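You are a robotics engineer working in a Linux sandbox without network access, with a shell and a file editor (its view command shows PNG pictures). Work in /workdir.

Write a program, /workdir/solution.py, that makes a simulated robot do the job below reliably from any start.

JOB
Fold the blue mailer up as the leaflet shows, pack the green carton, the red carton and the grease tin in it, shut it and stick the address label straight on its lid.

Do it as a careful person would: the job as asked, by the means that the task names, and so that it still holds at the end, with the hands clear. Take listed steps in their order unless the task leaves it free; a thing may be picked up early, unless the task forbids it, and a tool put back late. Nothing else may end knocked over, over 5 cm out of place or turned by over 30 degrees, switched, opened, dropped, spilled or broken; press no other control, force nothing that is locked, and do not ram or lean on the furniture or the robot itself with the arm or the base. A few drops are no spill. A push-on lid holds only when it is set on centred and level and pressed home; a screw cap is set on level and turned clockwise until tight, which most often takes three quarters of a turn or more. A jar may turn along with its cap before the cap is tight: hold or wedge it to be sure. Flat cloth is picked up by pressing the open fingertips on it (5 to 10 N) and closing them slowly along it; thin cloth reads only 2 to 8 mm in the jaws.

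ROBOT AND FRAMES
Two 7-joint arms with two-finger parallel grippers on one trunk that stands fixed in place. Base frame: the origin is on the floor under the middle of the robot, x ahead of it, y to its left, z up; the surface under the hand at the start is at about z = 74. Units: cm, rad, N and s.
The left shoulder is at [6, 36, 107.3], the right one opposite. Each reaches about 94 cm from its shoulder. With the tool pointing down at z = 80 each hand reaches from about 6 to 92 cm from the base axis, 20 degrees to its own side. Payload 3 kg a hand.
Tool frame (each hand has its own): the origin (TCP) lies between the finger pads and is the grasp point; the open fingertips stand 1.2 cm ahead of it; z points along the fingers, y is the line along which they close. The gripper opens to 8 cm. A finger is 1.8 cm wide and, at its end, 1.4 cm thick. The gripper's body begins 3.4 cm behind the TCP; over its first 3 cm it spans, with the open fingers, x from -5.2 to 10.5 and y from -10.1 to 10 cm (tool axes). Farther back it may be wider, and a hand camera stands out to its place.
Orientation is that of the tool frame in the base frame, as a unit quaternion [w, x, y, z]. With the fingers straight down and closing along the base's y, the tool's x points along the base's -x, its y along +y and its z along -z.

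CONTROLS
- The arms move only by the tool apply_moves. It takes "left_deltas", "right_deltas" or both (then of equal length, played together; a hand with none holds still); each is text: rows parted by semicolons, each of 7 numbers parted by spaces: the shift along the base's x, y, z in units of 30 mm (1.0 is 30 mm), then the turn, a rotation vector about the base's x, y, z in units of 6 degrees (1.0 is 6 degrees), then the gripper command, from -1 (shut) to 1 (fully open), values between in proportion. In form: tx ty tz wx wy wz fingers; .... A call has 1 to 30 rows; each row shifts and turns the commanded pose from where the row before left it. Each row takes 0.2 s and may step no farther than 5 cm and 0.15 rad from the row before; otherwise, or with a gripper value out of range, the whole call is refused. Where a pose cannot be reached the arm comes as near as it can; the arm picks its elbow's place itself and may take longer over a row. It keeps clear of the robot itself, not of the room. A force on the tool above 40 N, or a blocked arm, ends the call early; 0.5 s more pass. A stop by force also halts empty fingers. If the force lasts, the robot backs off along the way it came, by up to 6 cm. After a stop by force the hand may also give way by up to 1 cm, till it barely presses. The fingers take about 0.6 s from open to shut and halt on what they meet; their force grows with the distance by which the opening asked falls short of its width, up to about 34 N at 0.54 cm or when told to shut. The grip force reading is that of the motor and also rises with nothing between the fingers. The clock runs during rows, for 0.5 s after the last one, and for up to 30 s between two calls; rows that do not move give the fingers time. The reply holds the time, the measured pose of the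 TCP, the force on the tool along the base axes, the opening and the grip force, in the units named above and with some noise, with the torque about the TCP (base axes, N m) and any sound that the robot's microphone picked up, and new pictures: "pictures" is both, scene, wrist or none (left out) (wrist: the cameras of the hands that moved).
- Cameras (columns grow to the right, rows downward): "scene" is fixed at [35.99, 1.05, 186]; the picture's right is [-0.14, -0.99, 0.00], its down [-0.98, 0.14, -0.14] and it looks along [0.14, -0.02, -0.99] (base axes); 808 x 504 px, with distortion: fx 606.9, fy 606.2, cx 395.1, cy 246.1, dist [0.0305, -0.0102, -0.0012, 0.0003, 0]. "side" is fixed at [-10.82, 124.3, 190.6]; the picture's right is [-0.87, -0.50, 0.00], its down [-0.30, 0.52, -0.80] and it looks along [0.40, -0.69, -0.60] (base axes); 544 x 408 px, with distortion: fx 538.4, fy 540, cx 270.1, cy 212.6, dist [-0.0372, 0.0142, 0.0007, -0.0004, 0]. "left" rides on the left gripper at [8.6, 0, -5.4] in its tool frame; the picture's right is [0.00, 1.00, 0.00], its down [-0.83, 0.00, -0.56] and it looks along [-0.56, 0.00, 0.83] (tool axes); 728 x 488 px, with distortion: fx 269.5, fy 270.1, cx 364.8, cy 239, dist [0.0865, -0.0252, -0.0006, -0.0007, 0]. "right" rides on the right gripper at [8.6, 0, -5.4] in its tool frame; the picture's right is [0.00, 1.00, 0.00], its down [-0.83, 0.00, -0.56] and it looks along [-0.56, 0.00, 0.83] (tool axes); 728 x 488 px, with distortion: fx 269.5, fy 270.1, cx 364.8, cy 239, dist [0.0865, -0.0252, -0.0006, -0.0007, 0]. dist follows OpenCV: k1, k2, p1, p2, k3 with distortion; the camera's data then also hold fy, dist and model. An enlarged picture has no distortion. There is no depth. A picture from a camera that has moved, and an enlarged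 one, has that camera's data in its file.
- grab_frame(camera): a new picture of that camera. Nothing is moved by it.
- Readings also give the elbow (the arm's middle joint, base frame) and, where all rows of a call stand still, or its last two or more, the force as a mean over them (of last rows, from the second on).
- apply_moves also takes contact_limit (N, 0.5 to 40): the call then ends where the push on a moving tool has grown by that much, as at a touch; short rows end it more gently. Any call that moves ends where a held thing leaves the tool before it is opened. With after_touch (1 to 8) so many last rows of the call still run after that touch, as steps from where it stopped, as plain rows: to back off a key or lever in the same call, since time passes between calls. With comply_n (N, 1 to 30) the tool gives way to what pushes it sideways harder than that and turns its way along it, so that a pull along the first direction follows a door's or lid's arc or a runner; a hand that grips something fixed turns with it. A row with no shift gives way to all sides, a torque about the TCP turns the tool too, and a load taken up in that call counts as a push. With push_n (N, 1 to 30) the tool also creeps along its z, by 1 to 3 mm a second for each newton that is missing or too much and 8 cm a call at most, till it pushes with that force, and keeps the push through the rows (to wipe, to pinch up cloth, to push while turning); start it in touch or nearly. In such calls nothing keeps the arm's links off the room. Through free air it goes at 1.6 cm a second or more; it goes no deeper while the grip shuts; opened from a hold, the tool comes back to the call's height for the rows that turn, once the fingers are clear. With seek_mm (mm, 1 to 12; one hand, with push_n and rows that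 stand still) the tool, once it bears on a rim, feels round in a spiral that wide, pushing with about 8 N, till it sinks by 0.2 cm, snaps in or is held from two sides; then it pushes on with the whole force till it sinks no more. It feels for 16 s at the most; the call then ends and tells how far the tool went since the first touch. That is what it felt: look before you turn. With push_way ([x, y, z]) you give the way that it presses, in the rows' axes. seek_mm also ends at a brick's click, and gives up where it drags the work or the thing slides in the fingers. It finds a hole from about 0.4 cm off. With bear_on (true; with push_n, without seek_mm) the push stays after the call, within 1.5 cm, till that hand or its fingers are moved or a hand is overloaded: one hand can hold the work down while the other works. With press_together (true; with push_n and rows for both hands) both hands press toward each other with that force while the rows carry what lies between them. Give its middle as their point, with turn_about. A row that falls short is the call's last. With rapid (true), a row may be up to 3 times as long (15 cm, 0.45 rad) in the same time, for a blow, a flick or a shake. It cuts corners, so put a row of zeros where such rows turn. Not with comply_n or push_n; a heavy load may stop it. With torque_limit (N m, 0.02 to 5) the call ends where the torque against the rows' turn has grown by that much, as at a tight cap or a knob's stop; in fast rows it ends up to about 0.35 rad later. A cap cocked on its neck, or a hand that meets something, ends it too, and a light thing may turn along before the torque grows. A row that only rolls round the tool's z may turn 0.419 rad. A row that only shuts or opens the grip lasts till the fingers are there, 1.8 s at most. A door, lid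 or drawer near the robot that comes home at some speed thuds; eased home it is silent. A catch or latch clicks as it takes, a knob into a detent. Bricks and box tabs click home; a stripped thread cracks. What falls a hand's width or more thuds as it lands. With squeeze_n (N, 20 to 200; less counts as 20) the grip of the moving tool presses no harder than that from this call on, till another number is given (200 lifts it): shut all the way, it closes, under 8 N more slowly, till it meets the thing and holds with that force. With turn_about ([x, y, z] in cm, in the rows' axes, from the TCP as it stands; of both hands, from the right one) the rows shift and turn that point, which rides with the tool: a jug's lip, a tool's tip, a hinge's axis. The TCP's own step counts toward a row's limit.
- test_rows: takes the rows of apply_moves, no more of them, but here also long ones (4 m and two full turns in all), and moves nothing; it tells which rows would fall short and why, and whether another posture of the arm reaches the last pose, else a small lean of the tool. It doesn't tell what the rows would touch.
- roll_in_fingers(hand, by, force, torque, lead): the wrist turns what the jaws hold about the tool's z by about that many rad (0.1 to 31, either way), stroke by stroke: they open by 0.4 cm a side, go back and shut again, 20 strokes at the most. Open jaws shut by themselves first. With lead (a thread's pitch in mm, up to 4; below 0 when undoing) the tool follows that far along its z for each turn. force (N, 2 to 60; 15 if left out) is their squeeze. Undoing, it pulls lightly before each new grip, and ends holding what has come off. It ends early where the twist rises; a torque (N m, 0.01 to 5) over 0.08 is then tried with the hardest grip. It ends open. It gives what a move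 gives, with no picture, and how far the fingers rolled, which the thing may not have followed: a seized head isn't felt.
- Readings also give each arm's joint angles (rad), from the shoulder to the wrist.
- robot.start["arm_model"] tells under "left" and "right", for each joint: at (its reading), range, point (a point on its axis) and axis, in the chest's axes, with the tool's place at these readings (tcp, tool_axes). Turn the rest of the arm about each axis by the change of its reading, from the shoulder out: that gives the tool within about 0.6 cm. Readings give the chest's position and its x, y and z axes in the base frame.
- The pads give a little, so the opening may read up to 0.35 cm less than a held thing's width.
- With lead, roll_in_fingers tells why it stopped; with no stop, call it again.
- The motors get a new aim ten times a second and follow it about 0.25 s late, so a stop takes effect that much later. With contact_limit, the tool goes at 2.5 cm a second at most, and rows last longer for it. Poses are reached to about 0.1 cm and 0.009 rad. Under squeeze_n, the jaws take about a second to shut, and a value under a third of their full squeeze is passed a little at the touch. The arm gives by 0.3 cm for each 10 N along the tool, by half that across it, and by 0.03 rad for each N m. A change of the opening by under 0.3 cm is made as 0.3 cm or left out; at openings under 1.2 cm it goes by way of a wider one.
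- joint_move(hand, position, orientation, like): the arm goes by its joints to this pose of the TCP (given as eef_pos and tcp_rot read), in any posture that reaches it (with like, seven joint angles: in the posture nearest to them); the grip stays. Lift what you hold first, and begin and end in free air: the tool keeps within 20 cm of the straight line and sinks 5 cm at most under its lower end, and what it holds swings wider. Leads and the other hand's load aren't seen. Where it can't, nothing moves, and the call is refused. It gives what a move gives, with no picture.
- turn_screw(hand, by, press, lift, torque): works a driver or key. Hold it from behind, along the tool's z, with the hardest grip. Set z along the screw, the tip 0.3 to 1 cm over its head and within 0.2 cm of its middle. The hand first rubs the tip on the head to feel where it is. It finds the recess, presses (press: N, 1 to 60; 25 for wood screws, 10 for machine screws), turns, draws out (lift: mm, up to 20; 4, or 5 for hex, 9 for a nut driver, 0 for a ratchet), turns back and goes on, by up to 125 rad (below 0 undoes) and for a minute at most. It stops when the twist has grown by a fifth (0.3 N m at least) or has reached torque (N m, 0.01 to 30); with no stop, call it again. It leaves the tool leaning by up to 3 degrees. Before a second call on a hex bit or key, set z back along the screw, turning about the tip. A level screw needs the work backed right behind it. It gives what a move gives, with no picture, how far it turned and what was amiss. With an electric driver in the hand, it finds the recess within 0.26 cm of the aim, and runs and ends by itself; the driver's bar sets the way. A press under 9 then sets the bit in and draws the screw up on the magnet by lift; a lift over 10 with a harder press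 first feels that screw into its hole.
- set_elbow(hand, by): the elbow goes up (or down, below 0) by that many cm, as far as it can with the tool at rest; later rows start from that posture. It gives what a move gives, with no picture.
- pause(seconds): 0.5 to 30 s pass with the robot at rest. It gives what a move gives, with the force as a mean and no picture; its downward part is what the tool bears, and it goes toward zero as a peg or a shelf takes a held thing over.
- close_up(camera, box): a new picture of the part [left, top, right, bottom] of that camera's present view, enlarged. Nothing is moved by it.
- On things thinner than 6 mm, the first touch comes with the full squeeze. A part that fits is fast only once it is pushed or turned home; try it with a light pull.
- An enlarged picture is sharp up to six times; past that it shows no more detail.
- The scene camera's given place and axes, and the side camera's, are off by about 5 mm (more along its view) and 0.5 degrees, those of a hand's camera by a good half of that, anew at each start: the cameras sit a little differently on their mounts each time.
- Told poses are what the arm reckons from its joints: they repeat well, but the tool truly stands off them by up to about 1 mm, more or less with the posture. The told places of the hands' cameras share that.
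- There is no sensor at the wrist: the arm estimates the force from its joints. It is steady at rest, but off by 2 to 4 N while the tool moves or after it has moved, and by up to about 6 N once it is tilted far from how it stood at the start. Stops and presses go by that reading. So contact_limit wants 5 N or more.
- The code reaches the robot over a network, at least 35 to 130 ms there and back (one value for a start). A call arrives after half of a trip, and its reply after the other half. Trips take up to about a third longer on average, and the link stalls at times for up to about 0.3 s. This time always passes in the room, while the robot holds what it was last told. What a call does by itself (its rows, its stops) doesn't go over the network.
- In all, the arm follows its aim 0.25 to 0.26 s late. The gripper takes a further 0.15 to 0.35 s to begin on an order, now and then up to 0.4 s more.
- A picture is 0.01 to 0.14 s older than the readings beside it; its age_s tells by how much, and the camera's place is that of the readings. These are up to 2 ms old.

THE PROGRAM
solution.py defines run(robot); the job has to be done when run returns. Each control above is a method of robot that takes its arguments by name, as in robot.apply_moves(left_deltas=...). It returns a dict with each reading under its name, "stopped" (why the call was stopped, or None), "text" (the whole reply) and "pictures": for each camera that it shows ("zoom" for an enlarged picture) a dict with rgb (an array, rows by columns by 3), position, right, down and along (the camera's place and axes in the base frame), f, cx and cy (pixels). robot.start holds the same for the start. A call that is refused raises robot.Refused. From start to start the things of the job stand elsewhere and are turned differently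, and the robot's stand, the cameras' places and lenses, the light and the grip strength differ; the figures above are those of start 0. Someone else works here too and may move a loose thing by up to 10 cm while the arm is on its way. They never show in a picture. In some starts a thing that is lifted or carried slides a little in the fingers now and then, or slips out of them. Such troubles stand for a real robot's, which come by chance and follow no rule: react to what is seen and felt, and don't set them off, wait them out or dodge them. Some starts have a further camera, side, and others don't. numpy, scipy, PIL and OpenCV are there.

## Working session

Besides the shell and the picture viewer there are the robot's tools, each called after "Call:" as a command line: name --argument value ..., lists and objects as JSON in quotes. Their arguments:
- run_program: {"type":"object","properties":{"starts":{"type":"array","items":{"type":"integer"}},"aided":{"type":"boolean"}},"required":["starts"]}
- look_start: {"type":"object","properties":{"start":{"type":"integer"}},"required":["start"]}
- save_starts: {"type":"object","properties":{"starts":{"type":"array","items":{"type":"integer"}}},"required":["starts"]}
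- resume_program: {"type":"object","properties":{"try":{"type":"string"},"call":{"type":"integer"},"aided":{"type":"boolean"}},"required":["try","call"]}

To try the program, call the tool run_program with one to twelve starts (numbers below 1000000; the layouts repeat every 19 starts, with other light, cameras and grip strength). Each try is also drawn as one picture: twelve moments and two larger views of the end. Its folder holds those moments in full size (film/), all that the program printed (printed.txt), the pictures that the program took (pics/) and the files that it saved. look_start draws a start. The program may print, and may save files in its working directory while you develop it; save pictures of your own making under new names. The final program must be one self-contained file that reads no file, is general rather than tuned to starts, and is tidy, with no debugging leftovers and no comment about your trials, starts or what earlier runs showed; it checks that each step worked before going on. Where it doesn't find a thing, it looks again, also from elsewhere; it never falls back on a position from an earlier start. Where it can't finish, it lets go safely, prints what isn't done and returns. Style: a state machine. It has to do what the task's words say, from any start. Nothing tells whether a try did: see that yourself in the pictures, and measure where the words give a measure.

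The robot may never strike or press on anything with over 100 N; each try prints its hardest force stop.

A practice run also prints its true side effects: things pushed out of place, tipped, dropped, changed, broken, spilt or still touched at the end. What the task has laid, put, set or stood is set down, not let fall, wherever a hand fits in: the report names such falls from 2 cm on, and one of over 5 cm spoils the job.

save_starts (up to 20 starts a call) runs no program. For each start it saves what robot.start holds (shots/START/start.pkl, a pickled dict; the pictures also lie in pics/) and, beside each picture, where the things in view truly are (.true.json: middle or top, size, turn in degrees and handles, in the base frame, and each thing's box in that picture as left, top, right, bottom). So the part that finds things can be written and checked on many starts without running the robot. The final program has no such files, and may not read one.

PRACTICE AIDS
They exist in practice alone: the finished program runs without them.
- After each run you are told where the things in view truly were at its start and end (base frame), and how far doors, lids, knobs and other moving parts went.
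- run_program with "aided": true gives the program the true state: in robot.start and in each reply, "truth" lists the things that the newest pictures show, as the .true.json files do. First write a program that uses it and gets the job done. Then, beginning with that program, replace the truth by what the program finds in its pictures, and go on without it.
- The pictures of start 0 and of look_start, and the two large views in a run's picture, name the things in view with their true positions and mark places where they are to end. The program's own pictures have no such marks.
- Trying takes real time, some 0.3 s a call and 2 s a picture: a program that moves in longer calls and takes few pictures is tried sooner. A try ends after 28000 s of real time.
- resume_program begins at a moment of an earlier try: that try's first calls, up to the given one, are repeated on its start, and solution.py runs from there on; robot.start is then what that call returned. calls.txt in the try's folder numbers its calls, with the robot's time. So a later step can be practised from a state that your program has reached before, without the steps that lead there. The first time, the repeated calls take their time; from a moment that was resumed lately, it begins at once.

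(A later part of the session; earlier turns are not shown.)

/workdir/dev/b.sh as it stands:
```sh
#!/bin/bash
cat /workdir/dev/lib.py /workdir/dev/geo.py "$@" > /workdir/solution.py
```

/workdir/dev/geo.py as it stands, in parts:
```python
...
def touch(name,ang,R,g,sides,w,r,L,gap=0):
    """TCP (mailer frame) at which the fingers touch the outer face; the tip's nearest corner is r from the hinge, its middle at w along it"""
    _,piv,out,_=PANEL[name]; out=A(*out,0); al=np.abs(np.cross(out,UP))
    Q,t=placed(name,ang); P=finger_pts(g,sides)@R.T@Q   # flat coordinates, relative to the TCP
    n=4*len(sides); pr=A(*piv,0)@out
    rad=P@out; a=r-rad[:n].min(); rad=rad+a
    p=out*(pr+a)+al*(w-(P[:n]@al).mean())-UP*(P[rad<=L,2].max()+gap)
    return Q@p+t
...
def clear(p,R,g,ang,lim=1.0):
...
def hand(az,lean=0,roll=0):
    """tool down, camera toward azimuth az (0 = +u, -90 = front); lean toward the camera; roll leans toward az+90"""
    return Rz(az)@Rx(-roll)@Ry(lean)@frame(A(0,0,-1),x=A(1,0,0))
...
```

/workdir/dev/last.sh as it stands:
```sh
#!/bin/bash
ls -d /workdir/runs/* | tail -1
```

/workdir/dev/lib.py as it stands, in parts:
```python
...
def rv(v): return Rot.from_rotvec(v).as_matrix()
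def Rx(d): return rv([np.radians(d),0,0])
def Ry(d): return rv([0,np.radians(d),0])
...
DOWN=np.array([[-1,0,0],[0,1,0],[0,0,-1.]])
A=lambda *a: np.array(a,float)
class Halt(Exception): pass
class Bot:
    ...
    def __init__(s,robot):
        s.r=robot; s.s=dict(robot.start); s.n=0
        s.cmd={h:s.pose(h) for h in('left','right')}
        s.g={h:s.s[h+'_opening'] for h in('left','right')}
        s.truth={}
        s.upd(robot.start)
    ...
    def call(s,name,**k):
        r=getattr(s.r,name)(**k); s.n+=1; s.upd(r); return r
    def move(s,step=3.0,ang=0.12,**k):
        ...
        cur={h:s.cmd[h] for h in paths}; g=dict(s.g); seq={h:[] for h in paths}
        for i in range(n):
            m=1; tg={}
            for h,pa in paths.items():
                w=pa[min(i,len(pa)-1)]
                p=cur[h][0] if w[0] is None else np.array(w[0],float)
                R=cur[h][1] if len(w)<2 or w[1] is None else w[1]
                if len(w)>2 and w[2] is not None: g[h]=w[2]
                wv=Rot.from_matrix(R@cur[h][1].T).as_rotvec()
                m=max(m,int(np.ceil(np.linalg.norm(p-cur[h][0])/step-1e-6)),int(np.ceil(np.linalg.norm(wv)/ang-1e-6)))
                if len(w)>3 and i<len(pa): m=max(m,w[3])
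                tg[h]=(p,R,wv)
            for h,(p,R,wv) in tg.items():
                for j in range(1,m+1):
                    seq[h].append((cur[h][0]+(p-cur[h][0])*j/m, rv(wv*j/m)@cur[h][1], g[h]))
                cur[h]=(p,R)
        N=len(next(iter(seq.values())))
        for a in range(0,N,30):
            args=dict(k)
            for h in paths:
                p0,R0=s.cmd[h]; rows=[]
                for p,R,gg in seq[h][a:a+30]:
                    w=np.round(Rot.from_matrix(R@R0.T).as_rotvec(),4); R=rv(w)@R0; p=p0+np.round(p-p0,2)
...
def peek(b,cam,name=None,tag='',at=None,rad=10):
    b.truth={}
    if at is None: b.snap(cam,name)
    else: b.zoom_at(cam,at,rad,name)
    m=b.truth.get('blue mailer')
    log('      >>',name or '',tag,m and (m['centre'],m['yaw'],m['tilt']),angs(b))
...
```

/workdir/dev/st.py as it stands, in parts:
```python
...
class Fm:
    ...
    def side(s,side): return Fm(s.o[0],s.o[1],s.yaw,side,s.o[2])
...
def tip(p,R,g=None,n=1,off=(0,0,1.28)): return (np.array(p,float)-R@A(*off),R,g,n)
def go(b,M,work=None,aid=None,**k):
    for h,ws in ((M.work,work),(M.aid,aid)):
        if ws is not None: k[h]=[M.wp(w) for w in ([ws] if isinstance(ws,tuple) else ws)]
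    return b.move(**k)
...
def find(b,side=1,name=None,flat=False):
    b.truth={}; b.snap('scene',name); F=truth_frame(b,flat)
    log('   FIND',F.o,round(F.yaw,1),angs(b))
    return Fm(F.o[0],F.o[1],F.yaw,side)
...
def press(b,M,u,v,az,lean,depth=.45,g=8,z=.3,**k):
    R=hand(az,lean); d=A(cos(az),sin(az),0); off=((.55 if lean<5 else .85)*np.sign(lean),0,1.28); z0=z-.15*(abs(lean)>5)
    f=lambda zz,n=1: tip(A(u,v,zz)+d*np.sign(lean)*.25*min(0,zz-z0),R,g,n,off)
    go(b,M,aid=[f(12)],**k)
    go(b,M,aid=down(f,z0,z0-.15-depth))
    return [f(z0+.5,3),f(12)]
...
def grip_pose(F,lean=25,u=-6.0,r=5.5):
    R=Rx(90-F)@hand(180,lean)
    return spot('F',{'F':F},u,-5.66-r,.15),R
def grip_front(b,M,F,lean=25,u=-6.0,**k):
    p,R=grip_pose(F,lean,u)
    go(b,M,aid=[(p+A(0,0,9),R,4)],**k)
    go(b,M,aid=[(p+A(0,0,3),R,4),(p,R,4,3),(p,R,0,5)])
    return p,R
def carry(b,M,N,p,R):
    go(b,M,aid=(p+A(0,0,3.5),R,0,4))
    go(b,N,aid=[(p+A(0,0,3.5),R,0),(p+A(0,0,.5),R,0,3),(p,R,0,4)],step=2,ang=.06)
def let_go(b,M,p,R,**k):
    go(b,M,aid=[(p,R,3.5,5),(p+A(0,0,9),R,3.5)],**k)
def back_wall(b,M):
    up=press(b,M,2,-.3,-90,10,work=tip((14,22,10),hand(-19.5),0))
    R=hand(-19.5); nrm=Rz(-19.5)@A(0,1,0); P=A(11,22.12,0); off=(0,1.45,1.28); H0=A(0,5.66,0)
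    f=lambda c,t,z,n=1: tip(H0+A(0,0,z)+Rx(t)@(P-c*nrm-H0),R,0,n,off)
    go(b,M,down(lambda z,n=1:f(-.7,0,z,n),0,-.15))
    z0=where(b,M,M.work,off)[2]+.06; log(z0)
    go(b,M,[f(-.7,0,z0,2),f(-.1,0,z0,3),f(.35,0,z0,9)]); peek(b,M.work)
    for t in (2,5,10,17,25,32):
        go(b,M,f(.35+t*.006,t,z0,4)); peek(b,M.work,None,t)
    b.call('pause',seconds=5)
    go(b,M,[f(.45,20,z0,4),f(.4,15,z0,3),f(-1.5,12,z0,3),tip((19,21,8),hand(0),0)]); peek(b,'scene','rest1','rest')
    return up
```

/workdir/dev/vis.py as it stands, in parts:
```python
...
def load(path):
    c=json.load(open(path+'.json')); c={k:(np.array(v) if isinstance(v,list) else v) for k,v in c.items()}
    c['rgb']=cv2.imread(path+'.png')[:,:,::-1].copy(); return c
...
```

```bash
cd /workdir && cat > dev/c1.py <<'E'
R=hand(180,-45)
for t in (0,5,10,20,40,60,85,100,120,137):
    ang={'F':81,'B':t,'lid':min(12,t),'Rw':min(9,t)}; p=touch('Rw',ang,R,0,(1,-1),18.8,4.3,6.02); print(t,p,p+R@A(0,0,1.28),clear(p,R,0,ang,1.2))
print('hold1')
for t in (60,75,85,95):
    ang={'F':81,'B':t,'lid':12,'Rw':9}; p,R1,_,_=tip((0,-.3,.3),hand(-90,10)); print(t,clear(p,R1,8,ang,1.5))
print('hold2')
for t in (60,85,100,110,120,137):
    ang={'F':81,'B':t,'lid':12,'Rw':9}; p,R1,_,_=tip((-20.5,0,.3),hand(180,10)); print(t,clear(p,R1,8,ang,1.5))
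E
cat dev/lib.py dev/geo.py dev/st.py dev/c1.py > /tmp/c.py; cd /tmp; python3 c.py
```

```text
0 [14.29 18.8  -1.73] [13.39 18.8  -2.64] finger-Rw 0.0 body-table -0.9 block-table -2.2
5 [14.49 19.07  0.54] [13.59 19.07 -0.37] finger-Rw 0.0 block-table 0.0
10 [14.64 18.91  2.76] [13.74 18.91  1.85] finger-Rw 0.0
20 [14.71 18.4   5.17] [13.8  18.4   4.27] finger-Rw 0.0
40 [14.75 16.08  9.4 ] [13.84 16.08  8.49] finger-Rw 0.0
60 [14.75 12.23 12.58] [13.84 12.23 11.67] finger-Rw 0.0
85 [14.71  6.3  14.22] [13.8   6.3  13.31] finger-Rw 0.0
100 [14.71  2.85 13.93] [13.8   2.85 13.02] finger-Rw 0.0
120 [14.66 -1.49 12.09] [13.75 -1.49 11.19] finger-Rw 0.0
137 [14.58 -4.53  9.31] [13.67 -4.53  8.4 ] finger-Rw 0.0
hold1
60 finger-floor 0.0
75 finger-floor 0.0
85 finger-floor 0.0
95 finger-floor 0.0 block-B 1.0 block-lid 0.4 link7-lid 0.4 link7-tuck 0.0
hold2
60 finger-Li 0.0
85 finger-Li 0.0
100 finger-Li 0.0
110 finger-Li 0.0
120 finger-Li 0.0
137 finger-Li 0.0
```

```bash
cd /workdir && sed -i "s/s.g={h:s.s\[h+'_opening'\] for h in('left','right')}/s.g={h:(0 if s.s[h+'_grip_force']>12 else s.s[h+'_opening']) for h in('left','right')}/" dev/lib.py && python3 - <<'E'
s=open('/workdir/dev/st.py').read()
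s=s[:s.index('def back_wall')]
s+='''def turned(w,Q,c,d=(0,0,0)):
    c=np.array(c,float); return (c+Q@(w[0]-c)+A(*d),Q@w[1])+tuple(w[2:])
def back_wall(b,M,p,R):
    """aid holds the front wall at (p,R) above the place M"""
    W=hand(180,-45)
    def f(t,n=2,r=4.3):
        return (touch('Rw',{'B':t,'lid':min(12,t),'Rw':min(9,t)},W,0,(1,-1),18.8,r,6.02),W,0,n)
    H=(0,-5.66,0)
    go(b,M,tip((22,19,12),W,0),turned((p,R,0),Rx(22),H,(0,0,1)),step=2,ang=.08); peek(b,'scene','tilt')
    go(b,M,[tip((17,19,3),W,0),tip((13.7,19,1.0),W,0,4)])
    go(b,M,aid=[turned((p,R,0,5),Rx(4),H,(0,0,.3)),turned((p,R,0,3),Rx(3),H)]); peek(b,'scene','under')
    go(b,M,aid=[turned((p,R,3.5,5),Rx(3),H),(p+A(0,0,9),R,3.5)]); peek(b,'scene')
    up=press(b,M,0,-.3,-90,10); peek(b,'scene','held')
    for ts in((10,20,30,40),(50,60,70),(78,85)):
        go(b,M,[f(t) for t in ts]); peek(b,M.work)
    b.call('pause',seconds=3)
    go(b,M,[f(t) for t in (70,55,45)]); peek(b,'scene','p1')
    go(b,M,aid=up)
    go(b,M,aid=tip((-18,-6,18),hand(-135,5),8))
    up=press(b,M,-20.5,0,180,10,depth=.6); peek(b,'scene','held2')
    for ts in((55,65,75,85),(95,105,115),(125,132,137)):
        go(b,M,[f(t) for t in ts]); peek(b,M.work)
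    b.call('pause',seconds=15); peek(b,'scene','over')
    go(b,M,[f(t) for t in (125,110,95,80,70)]+[f(68,2,0),tip((22,8,20),hand(180,-20))])
    go(b,M,aid=up); peek(b,'scene','rest')
'''
open('/workdir/dev/st.py','w').write(s)
E
cat > dev/e18.py <<'E'
def main(b):
    M=Fm(39.5,.7,-73); p,R=grip_pose(81,10,-3.5); N=Fm(48,2.7,-90)
    go(b,M,aid=(p+A(0,0,3.5),R,0,4))
    go(b,N,aid=(p+A(0,0,3.5),R,0),step=2,ang=.06)
    back_wall(b,N,p,R)
E
dev/b.sh dev/st.py dev/e18.py; sed -n 18,24p runs/043*/calls.txt | cut -c1-150
```

```text
18 63.2 s grab_frame
19 67.4 s apply_moves
20 70.7 s apply_moves
21 72.1 s apply_moves
22 75.3 s apply_moves
23 77.9 s apply_moves
24 78.0 s grab_frame
```

Call:
resume_program --try "043_start0" --call 20 --aided true

```text
start 0: the program ran to its end; ended at 83 s after 5 calls; force stops 0; side effects: order box front is still touched; picture: runs/044_start0/film.png
truly, at the start (base frame, cm): blue mailer middle [46.0, 2.7, 74.1], turned -73.0 degrees; green carton middle [63.1, 35.1, 75.6], turned -100.0 degrees; blue mailer inside top [46.3, 2.9, 74.3], turned -73.0 degrees; red carton middle [55.4, 36.4, 75.6], turned -100.0 degrees; grease tin middle [47.9, 37.7, 75.6], turned -100.0 degrees; address label middle [48.1, -36.6, 81.5], turned -85.0 degrees; order board middle [55.2, 36.4, 74.4], turned -100.0 degrees; blue mailer left inner wall middle [39.8, 22.6, 74.1], turned to 0.0 degrees (shut 90.0, open 0.0); blue mailer left wall top middle [40.9, 19.0, 74.1], turned to 0.0 degrees (shut 90.0, open 0.0); blue mailer left back ear middle [50.9, 16.9, 74.1], turned to 0.0 degrees (shut 90.0, open 0.0); blue mailer left outer wall middle [42.0, 15.4, 74.1], turned to -0.0 degrees (shut 90.0, open 0.0);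 blue mailer left lid wing middle [59.8, 18.9, 74.1], turned to 0.0 degrees (shut 90.0, open 0.0); blue mailer right back ear middle [58.1, -6.1, 74.1], turned to 0.0 degrees (shut 90.0, open 0.0); blue mailer right wall top middle [51.0, -13.6, 74.1], turned to 0.0 degrees (shut 90.0, open 0.0); blue mailer right outer wall middle [49.9, -10.0, 74.1], turned to -0.0 degrees (shut 90.0, open 0.0); blue mailer right inner wall middle [52.2, -17.1, 74.1], turned to 0.0 degrees (shut 90.0, open 0.0)
truly, at the end (base frame, cm): blue mailer middle [47.9, 2.7, 75.1], turned -90.0 degrees; green carton middle [63.1, 35.1, 75.6], turned -100.0 degrees; blue mailer inside top [48.3, 2.7, 75.3], turned -90.0 degrees; red carton middle [55.4, 36.4, 75.6], turned -100.0 degrees; grease tin middle [47.9, 37.7, 75.6], turned -100.0 degrees; address label middle [48.1, -36.6, 81.5], turned -85.0 degrees; blue mailer front wall middle [40.6, 2.7, 78.4], turned to 58.5 degrees (shut 90.0, open 0.0); blue mailer left front ear middle [40.7, 14.7, 78.3], turned to -1.1 degrees (shut 90.0, open 0.0); blue mailer left outer wall middle [47.9, 16.0, 75.1], turned to 0.0 degrees (shut 90.0, open 0.0); blue mailer right front ear middle [40.6, -9.3, 78.3], turned to -1.1 degrees (shut 90.0, open 0.0); blue mailer left wall top middle [47.9, 19.8, 75.1], turned to -0.0 degrees (shut 90.0, open 0.0); blue mailer back wall middle [57.0, 2.7, 74.7], turned to 0.6 degrees (shut 90.0, open 0.0); blue mailer right outer wall middle [47.9, -10.6, 75.1], turned to 0.1 degrees (shut 90.0, open 0.0); label feeder middle [52.4, -36.2, 77.7], turned -85.0 degrees; blue mailer left inner wall middle [47.9, 23.5, 75.2], turned to 0.0 degrees (shut 90.0, open 0.0); blue mailer left back ear middle [56.9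, 14.7, 74.7], turned to 0.0 degrees (shut 90.0, open 0.0)
truly, parts that move: blue mailer left inner wall turns from 90 (shut) to 0 (open) degrees: 0 at the start, 0 to 0 on the way, 0 at the end; blue mailer left wall top turns from 90 (shut) to 0 (open) degrees: 0 at the start, 0 to 0 on the way, -0 at the end; blue mailer left back ear turns from 90 (shut) to 0 (open) degrees: 0 at the start, 0 to 0 on the way, 0 at the end; blue mailer left outer wall turns from 90 (shut) to 0 (open) degrees: -0 at the start, -0 to -0 on the way, 0 at the end; blue mailer left lid wing turns from 90 (shut) to 0 (open) degrees: 0 at the start, 0 to 0 on the way, 0 at the end; blue mailer right back ear turns from 90 (shut) to 0 (open) degrees: 0 at the start, 0 to 0 on the way, 0 at the end; blue mailer right wall top turns from 90 (shut) to 0 (open) degrees: 0 at the start, 0 to 0 on the way, -0 at the end; blue mailer right outer wall turns from 90 (shut) to 0 (open) degrees: -0 at the start, -0 to 0.1 on the way, 0.1 at the end
```

```bash
cd /workdir && d=$(dev/last.sh); echo $d; cat $d/log.txt | cut -c1-200
```

```text
/workdir/runs/044_start0
#1 t=72.1 | l err [-0.01  0.02 -0.03] 0.005 F [0.9, 0.7, -3.0] o 0.29 g 34.2 
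#2 t=73.9 | l err [ 0.05 -0.03  0.01] 0.005 F [-0.5, -0.9, -3.0] o 0.29 g 34.0 
#3 t=81.2 | l err [ 0.08 -0.03  0.05] 0.002 F [-0.1, 1.2, -1.0] o 0.29 g 34.1 | r err [-0.04  0.04  0.03] 0.005 F [-0.7, 2.6, 0.8] o 0.00 g 25.8 
#4 t=83.0 | l err [ 0.2  -0.01  0.4 ] 0.044 F [0.4, 1.3, -2.3] o 0.29 g 33.8 | r err [-3.93 -3.39  1.83] 0.376 F [0.6, 1.7, -0.1] o 0.00 g 26.0  reach, approached as far as the arm can: row 6 (row 6: 
HALT
      >> halt  ([47.9, 2.7, 75.1], -90.0, 3) B=0.6 F=58.5 LF=-1.1 RF=-1.1
```

```bash
cd /workdir && python3 - <<'E'
s=open('/workdir/dev/lib.py').read()
s=s.replace("class Halt(Exception): pass","""def split(R):
    z=R[:,2]; ax=np.cross([0,0,-1.],z); n=np.linalg.norm(ax); t=ax/max(n,1e-9)*np.arctan2(n,-z[2])
    Q=rv(-t)@R@DOWN.T
    return A(t[0],t[1],np.arctan2(Q[1,0],Q[0,0]))
def join(a): return rv([a[0],a[1],0])@rv([0,0,a[2]])@DOWN
class Halt(Exception): pass""")
s=s.replace("wv=Rot.from_matrix(R@cur[h][1].T).as_rotvec()\n","a0=split(cur[h][1]); da=split(R)-a0\n                wv=max(Rot.from_matrix(join(a0+da*(t+.05))@join(a0+da*t).T).magnitude() for t in(0,.5,.95))*20\n")
s=s.replace("tg[h]=(p,R,wv)","tg[h]=(p,R,(a0,da))").replace("rv(wv*j/m)@cur[h][1], g[h]","join(wv[0]+wv[1]*j/m), g[h]")
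open('/workdir/dev/lib.py','w').write(s)
s=open('/workdir/dev/st.py').read()
s=s.replace("turned((p,R,0),Rx(22),H,(0,0,1))","turned((p,R,0),Ry(-8),(-20,0,0))")
s=s.replace("turned((p,R,0,5),Rx(4),H,(0,0,.3)),turned((p,R,0,3),Rx(3),H)","(p+A(0,0,.3),R,0,6),(p,R,0,3)").replace("turned((p,R,3.5,5),Rx(3),H)","(p,R,3.5,5)")
open('/workdir/dev/st.py','w').write(s)
E
dev/b.sh dev/st.py dev/e18.py
```

```text
(no output)
```

Call:
resume_program --try "043_start0" --call 20 --aided true

```text
start 0: the program ran to its end; ended at 154 s after 39 calls; force stops 0; side effects: none; picture: runs/045_start0/film.png
truly, at the start (base frame, cm): blue mailer middle [46.0, 2.7, 74.1], turned -73.0 degrees; green carton middle [63.1, 35.1, 75.6], turned -100.0 degrees; blue mailer inside top [46.3, 2.9, 74.3], turned -73.0 degrees; red carton middle [55.4, 36.4, 75.6], turned -100.0 degrees; grease tin middle [47.9, 37.7, 75.6], turned -100.0 degrees; address label middle [48.1, -36.6, 81.5], turned -85.0 degrees; order board middle [55.2, 36.4, 74.4], turned -100.0 degrees; blue mailer left inner wall middle [39.8, 22.6, 74.1], turned to 0.0 degrees (shut 90.0, open 0.0); blue mailer left wall top middle [40.9, 19.0, 74.1], turned to 0.0 degrees (shut 90.0, open 0.0); blue mailer left back ear middle [50.9, 16.9, 74.1], turned to 0.0 degrees (shut 90.0, open 0.0); blue mailer left outer wall middle [42.0, 15.4, 74.1], turned to -0.0 degrees (shut 90.0, open 0.0); blue mailer left lid wing middle [59.8, 18.9, 74.1], turned to 0.0 degrees (shut 90.0, open 0.0); blue mailer right back ear middle [58.1, -6.1, 74.1], turned to 0.0 degrees (shut 90.0, open 0.0); blue mailer right wall top middle [51.0, -13.6, 74.1], turned to 0.0 degrees (shut 90.0, open 0.0); blue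 mailer right outer wall middle [49.9, -10.0, 74.1], turned to -0.0 degrees (shut 90.0, open 0.0); blue mailer right inner wall middle [52.2, -17.1, 74.1], turned to 0.0 degrees (shut 90.0, open 0.0)
truly, at the end (base frame, cm): blue mailer middle [47.9, 3.1, 74.2], turned -89.0 degrees; green carton middle [63.1, 35.1, 75.6], turned -100.0 degrees; blue mailer inside top [48.3, 3.1, 74.3], turned -89.0 degrees; red carton middle [55.4, 36.4, 75.6], turned -100.0 degrees; grease tin middle [47.9, 37.7, 75.6], turned -100.0 degrees; address label middle [48.1, -36.6, 81.5], turned -85.0 degrees; blue mailer left inner wall middle [47.5, 23.9, 74.2], turned to 0.4 degrees (shut 90.0, open 0.0); blue mailer left wall top middle [47.6, 20.2, 74.2], turned to -0.5 degrees (shut 90.0, open 0.0); blue mailer left front ear middle [41.5, 15.0, 77.4], turned to -1.0 degrees (shut 90.0, open 0.0); blue mailer left outer wall middle [47.7, 16.4, 74.2], turned to 0.0 degrees (shut 90.0, open 0.0); blue mailer left back ear middle [56.7, 15.3, 74.2], turned to 0.2 degrees (shut 90.0, open 0.0); order board middle [55.2, 36.4, 74.4], turned -100.0 degrees; blue mailer right inner wall middle [48.4, -17.7, 74.2], turned to 0.0 degrees (shut 90.0, open 0.0); blue mailer front wall middle [41.8, 3.0, 77.5], turned to 80.9 degrees (shut 90.0, open 0.0); blue mailer right wall top middle [48.3, -14.0, 74.2], turned to -0.0 degrees (shut 90.0, open 0.0); blue mailer left lid wing middle [65.7, 14.7, 74.2], turned to 1.2 degrees (shut 90.0, open 0.0)
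truly, parts that move: blue mailer left inner wall turns from 90 (shut) to 0 (open) degrees: 0 at the start, 0 to 1.1 on the way, 0.4 at the end; blue mailer left wall top turns from 90 (shut) to 0 (open) degrees: 0 at the start, -0.5 to 1.7 on the way, -0.5 at the end; blue mailer left back ear turns from 90 (shut) to 0 (open) degrees: 0 at the start, 0 to 0.2 on the way, 0.2 at the end; blue mailer left outer wall turns from 90 (shut) to 0 (open) degrees: -0 at the start, -0 to 2.3 on the way, 0 at the end; blue mailer left lid wing turns from 90 (shut) to 0 (open) degrees: 0 at the start, 0 to 1.2 on the way, 1.2 at the end; blue mailer right back ear turns from 90 (shut) to 0 (open) degrees: 0 at the start, 0 to 0 on the way, 0 at the end; blue mailer right wall top turns from 90 (shut) to 0 (open) degrees: 0 at the start, 0 to 0 on the way, -0 at the end; blue mailer right outer wall turns from 90 (shut) to 0 (open) degrees: -0 at the start, -0 to 0.1 on the way, 0 at the end
```

```bash
cd /workdir && d=$(dev/last.sh); echo $d; cat $d/log.txt | cut -c1-200
```

```text
/workdir/runs/045_start0
#1 t=72.1 | l err [ 0.    0.04 -0.01] 0.005 F [0.0, 0.5, -3.4] o 0.29 g 34.2 
#2 t=73.9 | l err [0.01 0.01 0.  ] 0.002 F [-0.7, -0.6, -2.4] o 0.29 g 34.0 
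#3 t=81.2 | l err [ 0.07 -0.11  0.02] 0.009 F [0.2, 0.7, -1.4] o 0.29 g 34.1 | r err [ 0.01 -0.02  0.02] 0.005 F [-0.5, 1.3, -0.2] o 0.00 g 25.8 
#4 t=84.0 | l err [0.05 0.01 0.05] 0.008 F [0.4, 1.2, -1.2] o 0.29 g 33.8 | r err [-0.08  0.03  0.01] 0.005 F [1.0, 2.0, -1.5] o 0.00 g 26.0 
      >> tilt  ([48.0, 2.9, 76.7], -90.0, 8) B=0.8 F=77.8 Lo=2.3 Lt=1.7 LF=-1.1 RF=-1.1
#6 t=86.3 | r err [-0.04 -0.01  0.01] 0.005 F [1.4, 1.5, -0.2] o 0.00 g 25.6 
#7 t=88.7 | l err [ 0.01 -0.05  0.07] 0.006 F [0.5, 4.0, 0.1] o 0.29 g 33.6 
      >> under  ([48.1, 2.8, 74.7], -89.0, 5) B=0.8 F=86.1 Lo=0.7 Lt=1.3 lid=1 LF=-1.1 RF=-1.1 Rw=3.9
#9 t=91.7 | l err [0.05 0.01 0.08] 0.006 F [0.8, 1.8, -1.8] o 3.47 g 0.1 
      >>   ([48.0, 2.9, 74.7], -89.0, 4) B=0.8 F=81 Lo=1 lid=1 LF=-1.1 RF=-1.1 Rw=3.4
#11 t=95.1 | l err [ 0.07 -0.06  0.07] 0.011 F [0.1, 0.7, -0.2] o 7.99 g 0.1 
#12 t=101.3 | l err [-0.05 -0.02  0.67] 0.012 F [-3.2, 5.4, 15.4] o 7.99 g 0.1 
      >> held  ([47.9, 3.2, 74.1], -89.0, 0) B=4.8 F=81 Lo=0.5 lid=1.6 LF=-1.1 RF=-1.1 Rw=9.5
#14 t=103.6 | r err [-0.14 -0.01  0.01] 0.001 F [0.4, 2.1, -1.1] o 0.00 g 25.8 
      >>   ([47.9, 3.1, 74.1], -89.0, 0) F=81 Lo=0.5 LF=-1.1 RF=-1.1 Rw=6.4
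#16 t=105.5 | r err [-0.13 -0.04  0.01] 0.001 F [1.9, 3.4, 0.1] o 0.00 g 25.5 
      >>   ([47.9, 3.1, 74.1], -89.0, 0) F=81 Lo=0.5 LF=-1.1 RF=-1.1 Rw=6.4
#18 t=107.1 | r err [-0.14 -0.06  0.02] 0.002 F [1.7, 2.1, -0.5] o 0.00 g 25.7 
      >>   ([47.9, 3.1, 74.1], -89.0, 0) F=81 Lo=0.5 LF=-1.1 RF=-1.1
#21 t=112.6 | r err [-0.07  0.01  0.03] 0.005 F [1.4, 2.4, -0.1] o 0.00 g 26.1 
      >> p1  ([47.9, 3.1, 74.1], -89.0, 0) F=80.9 Lo=0.5 LF=-1.1 RF=-1.1 Rw=6.4
#23 t=114.7 | l err [ 0.   -0.02  0.01] 0.011 F [0.7, -0.3, -3.5] o 7.99 g 0.1 
#24 t=116.7 | l err [ 0.01 -0.01  0.04] 0.004 F [0.0, 0.4, -1.5] o 7.99 g 0.0 
#25 t=118.7 | l err [ 0.03 -0.04 -0.01] 0.009 F [-1.6, 1.0, -0.9] o 7.99 g 0.0 
#26 t=125.3 | l err [0.05 0.07 0.78] 0.010 F [-2.6, 2.7, 18.1] o 7.99 g 0.1 
#27 t=126.1 | l err [0.05 0.08 0.83] 0.012 F [-3.1, 3.1, 20.9] o 7.99 g 0.1 
      >> held2  ([47.9, 3.1, 74.2], -89.0, 0) LF=-1.1 Rw=6.4
#29 t=128.4 | r err [-0.11 -0.05  0.  ] 0.002 F [1.5, 1.2, 0.5] o 0.00 g 26.1 
      >>   ([47.9, 3.1, 74.2], -89.0, 0) LF=-1.1
#31 t=130.3 | r err [-0.08 -0.07  0.03] 0.002 F [0.3, 1.8, 0.5] o 0.00 g 25.7 
      >>   ([47.9, 3.1, 74.2], -89.0, 0) LF=-1.1 RF=-1.1
#33 t=132.2 | r err [-0.1  -0.03  0.01] 0.002 F [0.9, 1.9, -0.5] o 0.00 g 25.7 
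      >>   ([47.9, 3.1, 74.2], -89.0, 0) Li=0.5 LF=-1 RF=-1.1
      >> over  ([47.9, 3.1, 74.2], -89.0, 0) Li=0.5 LF=-1 RF=-1
#37 t=151.9 | r err [-0.11  0.01  0.05] 0.007 F [0.0, 0.4, 0.1] o 0.00 g 25.6 
#38 t=153.9 | l err [0.   0.03 0.01] 0.008 F [-0.1, 1.2, -2.4] o 7.99 g 0.2 
      >> rest  ([47.9, 3.1, 74.2], -89.0, 0) F=80.9 Lt=-0.5 LF=-1 Lw=1.2
```

```bash
cd /workdir && python3 - <<'E'
s=open('/workdir/dev/lib.py').read()
s=s.replace("def split(R):","def split(R,h):").replace("return A(t[0],t[1],np.arctan2(Q[1,0],Q[0,0]))","c=np.radians(40 if h=='right' else -40)\n    return A(t[0],t[1],(np.arctan2(Q[1,0],Q[0,0])-c+np.pi)%(2*np.pi)-np.pi+c)")
s=s.replace("split(cur[h][1]); da=split(R)-a0","split(cur[h][1],h); da=split(R,h)-a0")
open('/workdir/dev/lib.py','w').write(s)
s=open('/workdir/dev/st.py').read()
s=s[:s.index('def back_wall')]
s+='''def swing(p,R,t,F0,F,n=2):
    """grip on the front wall with the floor raised by t about the back crease"""
    w=turned((p,R,0,n),Rx(F0-F),(0,-5.66,.15))
    return turned(w,Rx(-t),(0,5.66,.15))
def back_crease(b,M,p,R,F0=81):
    up=press(b,M.side(-M.s),-6.5,9,90,12,g=3)
    for ts in((5,12,20,30),(40,50,60,70)):
        go(b,M,aid=[swing(p,R,t,F0,F0-t*.3) for t in ts]); peek(b,'scene','L%d'%ts[-1])
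    b.call('pause',seconds=3)
    go(b,M,aid=[swing(p,R,t,F0,F0-t*.3) for t in (60,50,40,33)])
    go(b,M.side(-M.s),aid=up+[tip((-20,18,25),hand(180),0)])
    go(b,M,aid=[swing(p,R,t,F0,F0-t*.3) for t in (25,15,5,0)]); peek(b,'scene','Lrest')
def back_wall(b,M):
    W=hand(-90)
    def f(t,n=2,r=4.0,gap=0):
        return (touch('tuck',{'B':t,'lid':np.interp(t,(35,70),(0,12)),'tuck':3},W,0,(1,-1),2,r,6.35,gap),W,0,n)
    up=press(b,M,-20.5,0,180,10,depth=.6,work=tip((8,27,24),W,0)); peek(b,'scene','held2')
    go(b,M,[f(30,2,5,1.5)])
    for ts in((35,45,55,65,75,85),(95,105,115),(125,132,137)):
        go(b,M,[f(t,r=np.interp(t,(35,90),(5.3,3.6))) for t in ts]); peek(b,M.aid)
    b.call('pause',seconds=15); peek(b,'scene','over')
    go(b,M,[f(t) for t in (125,110,95,80,70,62)]+[tip((6,17,28),W)])
    go(b,M,tip((24,10,28),hand(-45)),up); peek(b,'scene','rest')
'''
open('/workdir/dev/st.py','w').write(s)
E
cat > dev/e18.py <<'E'
def main(b):
    M=Fm(39.5,.7,-73); N=Fm(48,2.7,-90)
    p,R=grip_front(b,M,81,20,-6.5)
    carry(b,M,N,p,R); peek(b,'scene')
    back_crease(b,N,p,R)
    let_go(b,N,p,R); M=find(b,1)
    back_wall(b,M)
E
dev/b.sh dev/st.py dev/e18.py
```

```text
(no output)
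```

Call:
resume_program --try "043_start0" --call 18 --aided true

```text
start 0: the program ran to its end; ended at 127 s after 27 calls; force stops 0; side effects: order box flap is still touched; order box left inner is still touched; picture: runs/046_start0/film.png
truly, at the start (base frame, cm): blue mailer middle [46.0, 2.7, 74.1], turned -73.0 degrees; green carton middle [63.1, 35.1, 75.6], turned -100.0 degrees; blue mailer inside top [46.3, 2.9, 74.3], turned -73.0 degrees; red carton middle [55.4, 36.4, 75.6], turned -100.0 degrees; grease tin middle [47.9, 37.7, 75.6], turned -100.0 degrees; address label middle [48.1, -36.6, 81.5], turned -85.0 degrees; order board middle [55.2, 36.4, 74.4], turned -100.0 degrees; blue mailer left inner wall middle [39.8, 22.6, 74.1], turned to 0.0 degrees (shut 90.0, open 0.0); blue mailer left wall top middle [40.9, 19.0, 74.1], turned to 0.0 degrees (shut 90.0, open 0.0); blue mailer left back ear middle [50.9, 16.9, 74.1], turned to 0.0 degrees (shut 90.0, open 0.0); blue mailer left outer wall middle [42.0, 15.4, 74.1], turned to -0.0 degrees (shut 90.0, open 0.0); blue mailer left lid wing middle [59.8, 18.9, 74.1], turned to 0.0 degrees (shut 90.0, open 0.0); blue mailer right back ear middle [58.1, -6.1, 74.1], turned to 0.0 degrees (shut 90.0, open 0.0); blue mailer right wall top middle [51.0, -13.6, 74.1], turned to 0.0 degrees (shut 90.0, open 0.0); blue mailer right outer wall middle [49.9, -10.0, 74.1], turned to -0.0 degrees (shut 90.0, open 0.0); blue mailer right inner wall middle [52.2, -17.1, 74.1], turned to 0.0 degrees (shut 90.0, open 0.0)
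truly, at the end (base frame, cm): blue mailer middle [46.0, 2.9, 74.2], turned -86.0 degrees; green carton middle [63.1, 35.1, 75.6], turned -100.0 degrees; blue mailer inside top [46.4, 2.9, 74.4], turned -86.0 degrees; red carton middle [55.4, 36.4, 75.6], turned -100.0 degrees; grease tin middle [47.9, 37.7, 75.6], turned -100.0 degrees; address label middle [48.1, -36.6, 81.5], turned -85.0 degrees; blue mailer left inner wall middle [44.4, 23.7, 74.1], turned to 1.0 degrees (shut 90.0, open 0.0); blue mailer tuck flap middle [47.8, 2.9, 94.8], turned to -0.3 degrees (shut 90.0, open 0.0); blue mailer left wall top middle [44.7, 19.9, 74.1], turned to 0.6 degrees (shut 90.0, open 0.0); blue mailer left outer wall middle [45.0, 16.2, 74.2], turned to -2.1 degrees (shut 90.0, open 0.0); blue mailer left back ear middle [50.5, 15.3, 77.7], turned to 0.0 degrees (shut 90.0, open 0.0); blue mailer left front ear middle [38.6, 14.4, 77.6], turned to -1.1 degrees (shut 90.0, open 0.0); blue mailer lid middle [49.9, 3.1, 86.5], turned to 10.2 degrees (shut 90.0, open 0.0); blue mailer right lid wing middle [50.7, -8.1, 86.3], turned to 0.6 degrees (shut 90.0, open 0.0); blue mailer left lid wing middle [49.0, 14.3, 86.6], turned to 0.0 degrees (shut 90.0, open 0.0); order board middle [55.2, 36.4, 74.4], turned -100.0 degrees
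truly, parts that move: blue mailer left inner wall turns from 90 (shut) to 0 (open) degrees: 0 at the start, 0 to 1 on the way, 1 at the end; blue mailer left wall top turns from 90 (shut) to 0 (open) degrees: 0 at the start, -0.4 to 0.6 on the way, 0.6 at the end; blue mailer left back ear turns from 90 (shut) to 0 (open) degrees: 0 at the start, 0 to 0 on the way, 0 at the end; blue mailer left outer wall turns from 90 (shut) to 0 (open) degrees: -0 at the start, -2.1 to 0.2 on the way, -2.1 at the end; blue mailer left lid wing turns from 90 (shut) to 0 (open) degrees: 0 at the start, 0 to 0 on the way, 0 at the end; blue mailer right back ear turns from 90 (shut) to 0 (open) degrees: 0 at the start, 0 to 0.7 on the way, 0.6 at the end; blue mailer right wall top turns from 90 (shut) to 0 (open) degrees: 0 at the start, 0 to 0 on the way, -0 at the end; blue mailer right outer wall turns from 90 (shut) to 0 (open) degrees: -0 at the start, -0 to 1.6 on the way, 0.4 at the end
```

```bash
cd /workdir && d=$(dev/last.sh); echo $d; cat $d/log.txt | cut -c1-200
```

```text
/workdir/runs/046_start0
#1 t=69.2 | l err [-0.03 -0.06 -0.07] 0.006 F [-0.4, 2.1, -2.6] o 4.00 g 0.1 
#2 t=72.9 | l err [ 0.05 -0.05 -0.06] 0.003 F [0.0, 0.8, 0.6] o 0.29 g 34.0 
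#3 t=74.3 | l err [ 0.04 -0.03 -0.08] 0.004 F [0.2, 0.5, -2.9] o 0.29 g 33.5 
#4 t=77.5 | l err [ 0.05 -0.07 -0.04] 0.007 F [-0.3, 1.4, -0.1] o 0.29 g 33.7 
      >>   ([48.1, 2.8, 74.2], -90.0, 0) F=80.4 LF=-1.1 RF=-1.1
#6 t=82.5 | r err [ 0.   -0.05  0.05] 0.007 F [0.3, -0.3, 0.6] o 3.04 g 0.0 
#7 t=88.7 | r err [ 0.04 -0.07  0.75] 0.010 F [-2.8, -1.4, 14.2] o 3.04 g 0.0 
#8 t=90.9 | l err [-0.   -0.02 -0.11] 0.004 F [-1.4, 2.1, -4.3] o 0.29 g 34.2 
      >> L30  ([48.9, 2.8, 77.0], -90.0, 30) B=29.3 F=72 Ro=1 LF=-1.1
#10 t=93.2 | l err [-0.01 -0.04 -0.05] 0.006 F [-4.1, 1.6, -1.1] o 0.29 g 34.1 
      >> L70  ([51.8, 2.8, 79.5], -90.0, 69) B=68.6 F=61.3 Ro=1.3 lid=0.5 RB=0.7 LF=-1.1 RF=-1.1 Rw=0.6
#13 t=99.2 | l err [ 0.04 -0.07  0.06] 0.008 F [4.3, 1.8, -0.4] o 0.29 g 33.9 
#14 t=105.4 | r err [ 0.   -0.08  0.05] 0.003 F [0.1, 0.8, -0.2] o 0.00 g 23.3 
#15 t=107.6 | l err [ 0.04 -0.03 -0.02] 0.004 F [0.4, 0.3, -0.4] o 0.29 g 33.4 
      >> Lrest  ([48.1, 2.8, 74.2], -90.0, 0) B=29.2 F=80.6 Ro=0.5 LF=-1.1 RF=-1.1 Rw=0.6
#17 t=110.6 | l err [ 0.04 -0.02  0.02] 0.004 F [-0.2, 1.7, -2.9] o 3.47 g 0.1 
   FIND [46.48  2.98 74.  ] -84.5 B=29.1 F=76.9 LF=-1.1 RF=-1.1
#19 t=113.9 | l err [ 0.05 -0.07  0.03] 0.002 F [0.2, -1.7, -1.3] o 7.99 g 0.0 | r err [-0.08 -0.03  0.05] 0.004 F [-0.5, 0.3, 0.0] o 0.00 g 23.5 
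#20 t=120.5 | l err [0.01 0.06 0.74] 0.005 F [-3.9, 0.7, 23.3] o 7.99 g 0.0 
#21 t=121.3 | l err [0.01 0.06 0.79] 0.005 F [-4.2, 0.6, 23.3] o 7.99 g 0.1 
      >> held2  ([46.0, 2.9, 74.2], -86.0, 0) B=28.2 F=76.9 LF=-1.1
#23 t=123.2 | r err [-0.08 -0.08  0.09] 0.006 F [-1.3, 0.2, 0.1] o 0.00 g 24.1 
#24 t=126.2 | r err [-0.07 -0.08  0.03] 0.003 F [1.8, 0.7, -0.3] o 0.00 g 22.9 
      >>   ([46.0, 2.9, 74.2], -86.0, 0) Li=0.7 lid=10.4 tuck=3.2 LF=-1.1 Rw=0.6
#26 t=127.3 | r err [7.98 0.65 3.24] 0.010 F [13.5, 0.7, 3.5] o 0.00 g 24.2   hand out of reach, approached as far as the arm can: row 2 (row 2: the arm would meet the other arm; short by 0.4 cm and 0
HALT
      >> halt  ([46.0, 2.9, 74.2], -86.0, 1) Lo=-2.1 Li=1 Lt=0.6 lid=10.2 LF=-1.1 Rw=0.6
```

```bash
cd /workdir && d=$(dev/last.sh); ls $d $d/film $d/pics | head -80; sed -n 30,48p $d/calls.txt
```

```text
/workdir/runs/046_start0:
L30.json
L30.png
L70.json
L70.png
Lrest.json
Lrest.png
calls.txt
film
film.png
halt.json
halt.png
held2.json
held2.png
log.txt
pics
printed.txt
solution.py

/workdir/runs/046_start0/film:
00_0s.png
01_19s.png
02_38s.png
03_60s.png
04_69s.png
05_78s.png
06_89s.png
07_93s.png
08_105s.png
09_111s.png
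10_121s.png
11_127s.png

/workdir/runs/046_start0/pics:
025_scene.json
025_scene.png
032_scene.json
032_scene.png
037_scene.json
037_scene.png
039_scene.json
039_scene.png
046_scene.json
046_scene.png
048_scene.json
048_scene.png
053_scene.json
053_scene.png
056_left.json
056_left.png
058_scene.json
058_scene.png
30 97.0 s pause
31 99.2 s apply_moves
32 105.4 s apply_moves
33 107.6 s apply_moves
34 107.7 s grab_frame
35 110.6 s apply_moves
36 110.7 s grab_frame
37 113.9 s apply_moves
38 120.5 s apply_moves
39 121.3 s apply_moves
40 121.4 s grab_frame
41 123.2 s apply_moves
42 126.2 s apply_moves
43 126.3 s grab_frame
44 127.3 s apply_moves
45 127.4 s grab_frame
```

View /workdir/runs/046_start0/film.png

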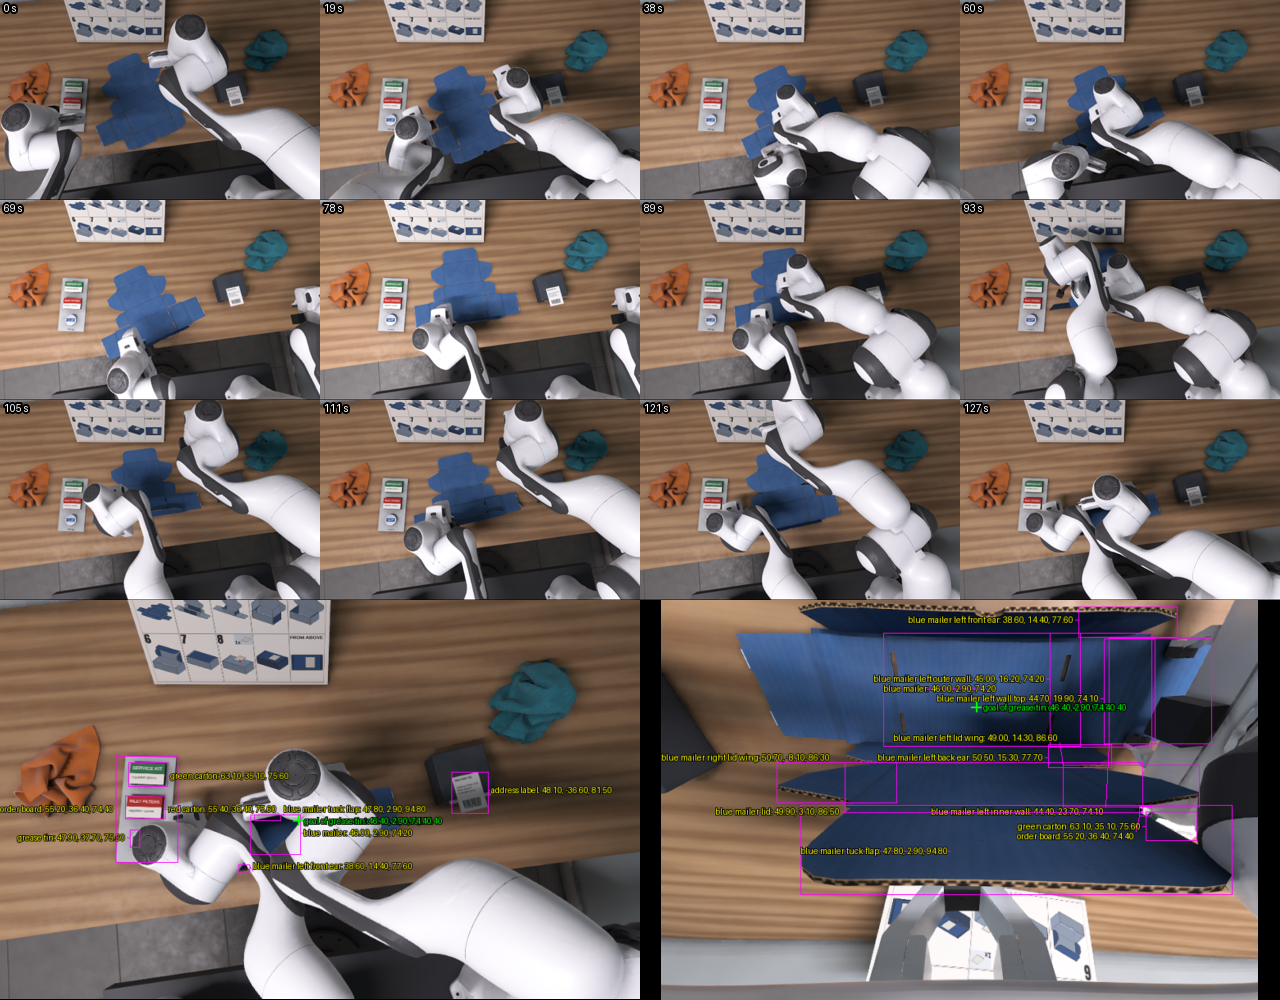

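```bash
cd /workdir && python3 - <<'E'
import pickle
s=pickle.load(open('shots/0/start.pkl','rb'))
for h in('left','right'):
    m=s['arm_model'][h]
    print(h,{k:v for k,v in m.items() if k!='joints'})
    for j in m['joints']: print('  ',j)
print([k for k in s])
E
cat dev/e17.py
```

```text
left {'at': [-0.00559, -0.37036, 0.07103, 2.67995, 0.03491, 0.83182, 0.03718], 'range': [[-2.86234, 2.86234], [-1.72788, 1.72788], [-2.86234, 2.86234], [0.10472, 3.03687], [-2.86234, 2.86234], [-0.57596, 3.12414], [-3.64774, 2.07694]], 'point': [[6.0, 36.0, 0.0], [6.0, 36.0, 0.0], [-5.44, 35.94, 29.46], [2.23, 35.39, 32.44], [36.13, 33.84, 12.66], [36.13, 33.84, 12.66], [44.92, 33.52, 1.96]], 'axis': [[0.0, 0.0, -1.0], [-0.0056, 1.0, 0.0], [0.362, 0.002, -0.9322], [0.0606, 0.9978, 0.0257], [-0.7385, 0.0275, 0.6737], [0.0371, 0.9993, -0.0001], [0.0003, 0.0001, 1.0]], 'slides': [False, False, False, False, False, False, False], 'tcp': [44.92, 33.51, -8.04], 'tool_axes': [[-1.0, -0.0001, 0.0003], [-0.0001, 1.0, -0.0001], [-0.0003, -0.0001, -1.0]]}
import re
def rows_to(b,h,wps):
    p0,R0=b.cmd[h]; rows=[]
    for w in wps:
        p,R=w[0],w[1]; a=Rot.from_matrix(R@R0.T).as_rotvec()
        rows.append(' '.join('%.4f'%x for x in list((p-p0)/3)+list(np.degrees(a)/6)+[w[2]/4-1])); p0,R0=p,R
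    return ';'.join(rows)
def main(b):
    park(b)
    for side in (1,-1):
      M=Fm(0,0,-90,side)
      go(b,M,tip((15,35,20),hand(0),0))
      for x in (21,25,30):
        for az,ln,ro in ((-90,0,0),(-90,12,0),(-90,20,0),(-45,25,0),(0,0,0),(0,0,-12),(0,25,0),(90,-20,0),(-135,25,0)):
            out=[]
            for u in (-15,-10,-5,0,5,10,15):
                R=hand(az,ln,ro); zs=np.arange(16,-3.1,-1)
                r=b.call('test_rows',**{M.work+'_deltas':rows_to(b,M.work,[M.wp(tip((u,x+8,17),R,0))]+[M.wp(tip((u,x,z),R,0)) for z in zs])})
                m=re.search(r'\(row (\d+): ([^;]*)',r['text'])
                out.append('%4s'%(('%d%s'%(18-int(m.group(1)),'b' if 'body' in m.group(2) else 'o' if 'other' in m.group(2) else 'j')) if m else '-'))
            log(side,x,str((az,ln,ro)).ljust(14),*out)
      park(b)Traceback (most recent call last):
  File "<stdin>", line 6, in <module>
KeyError: 'joints'
```

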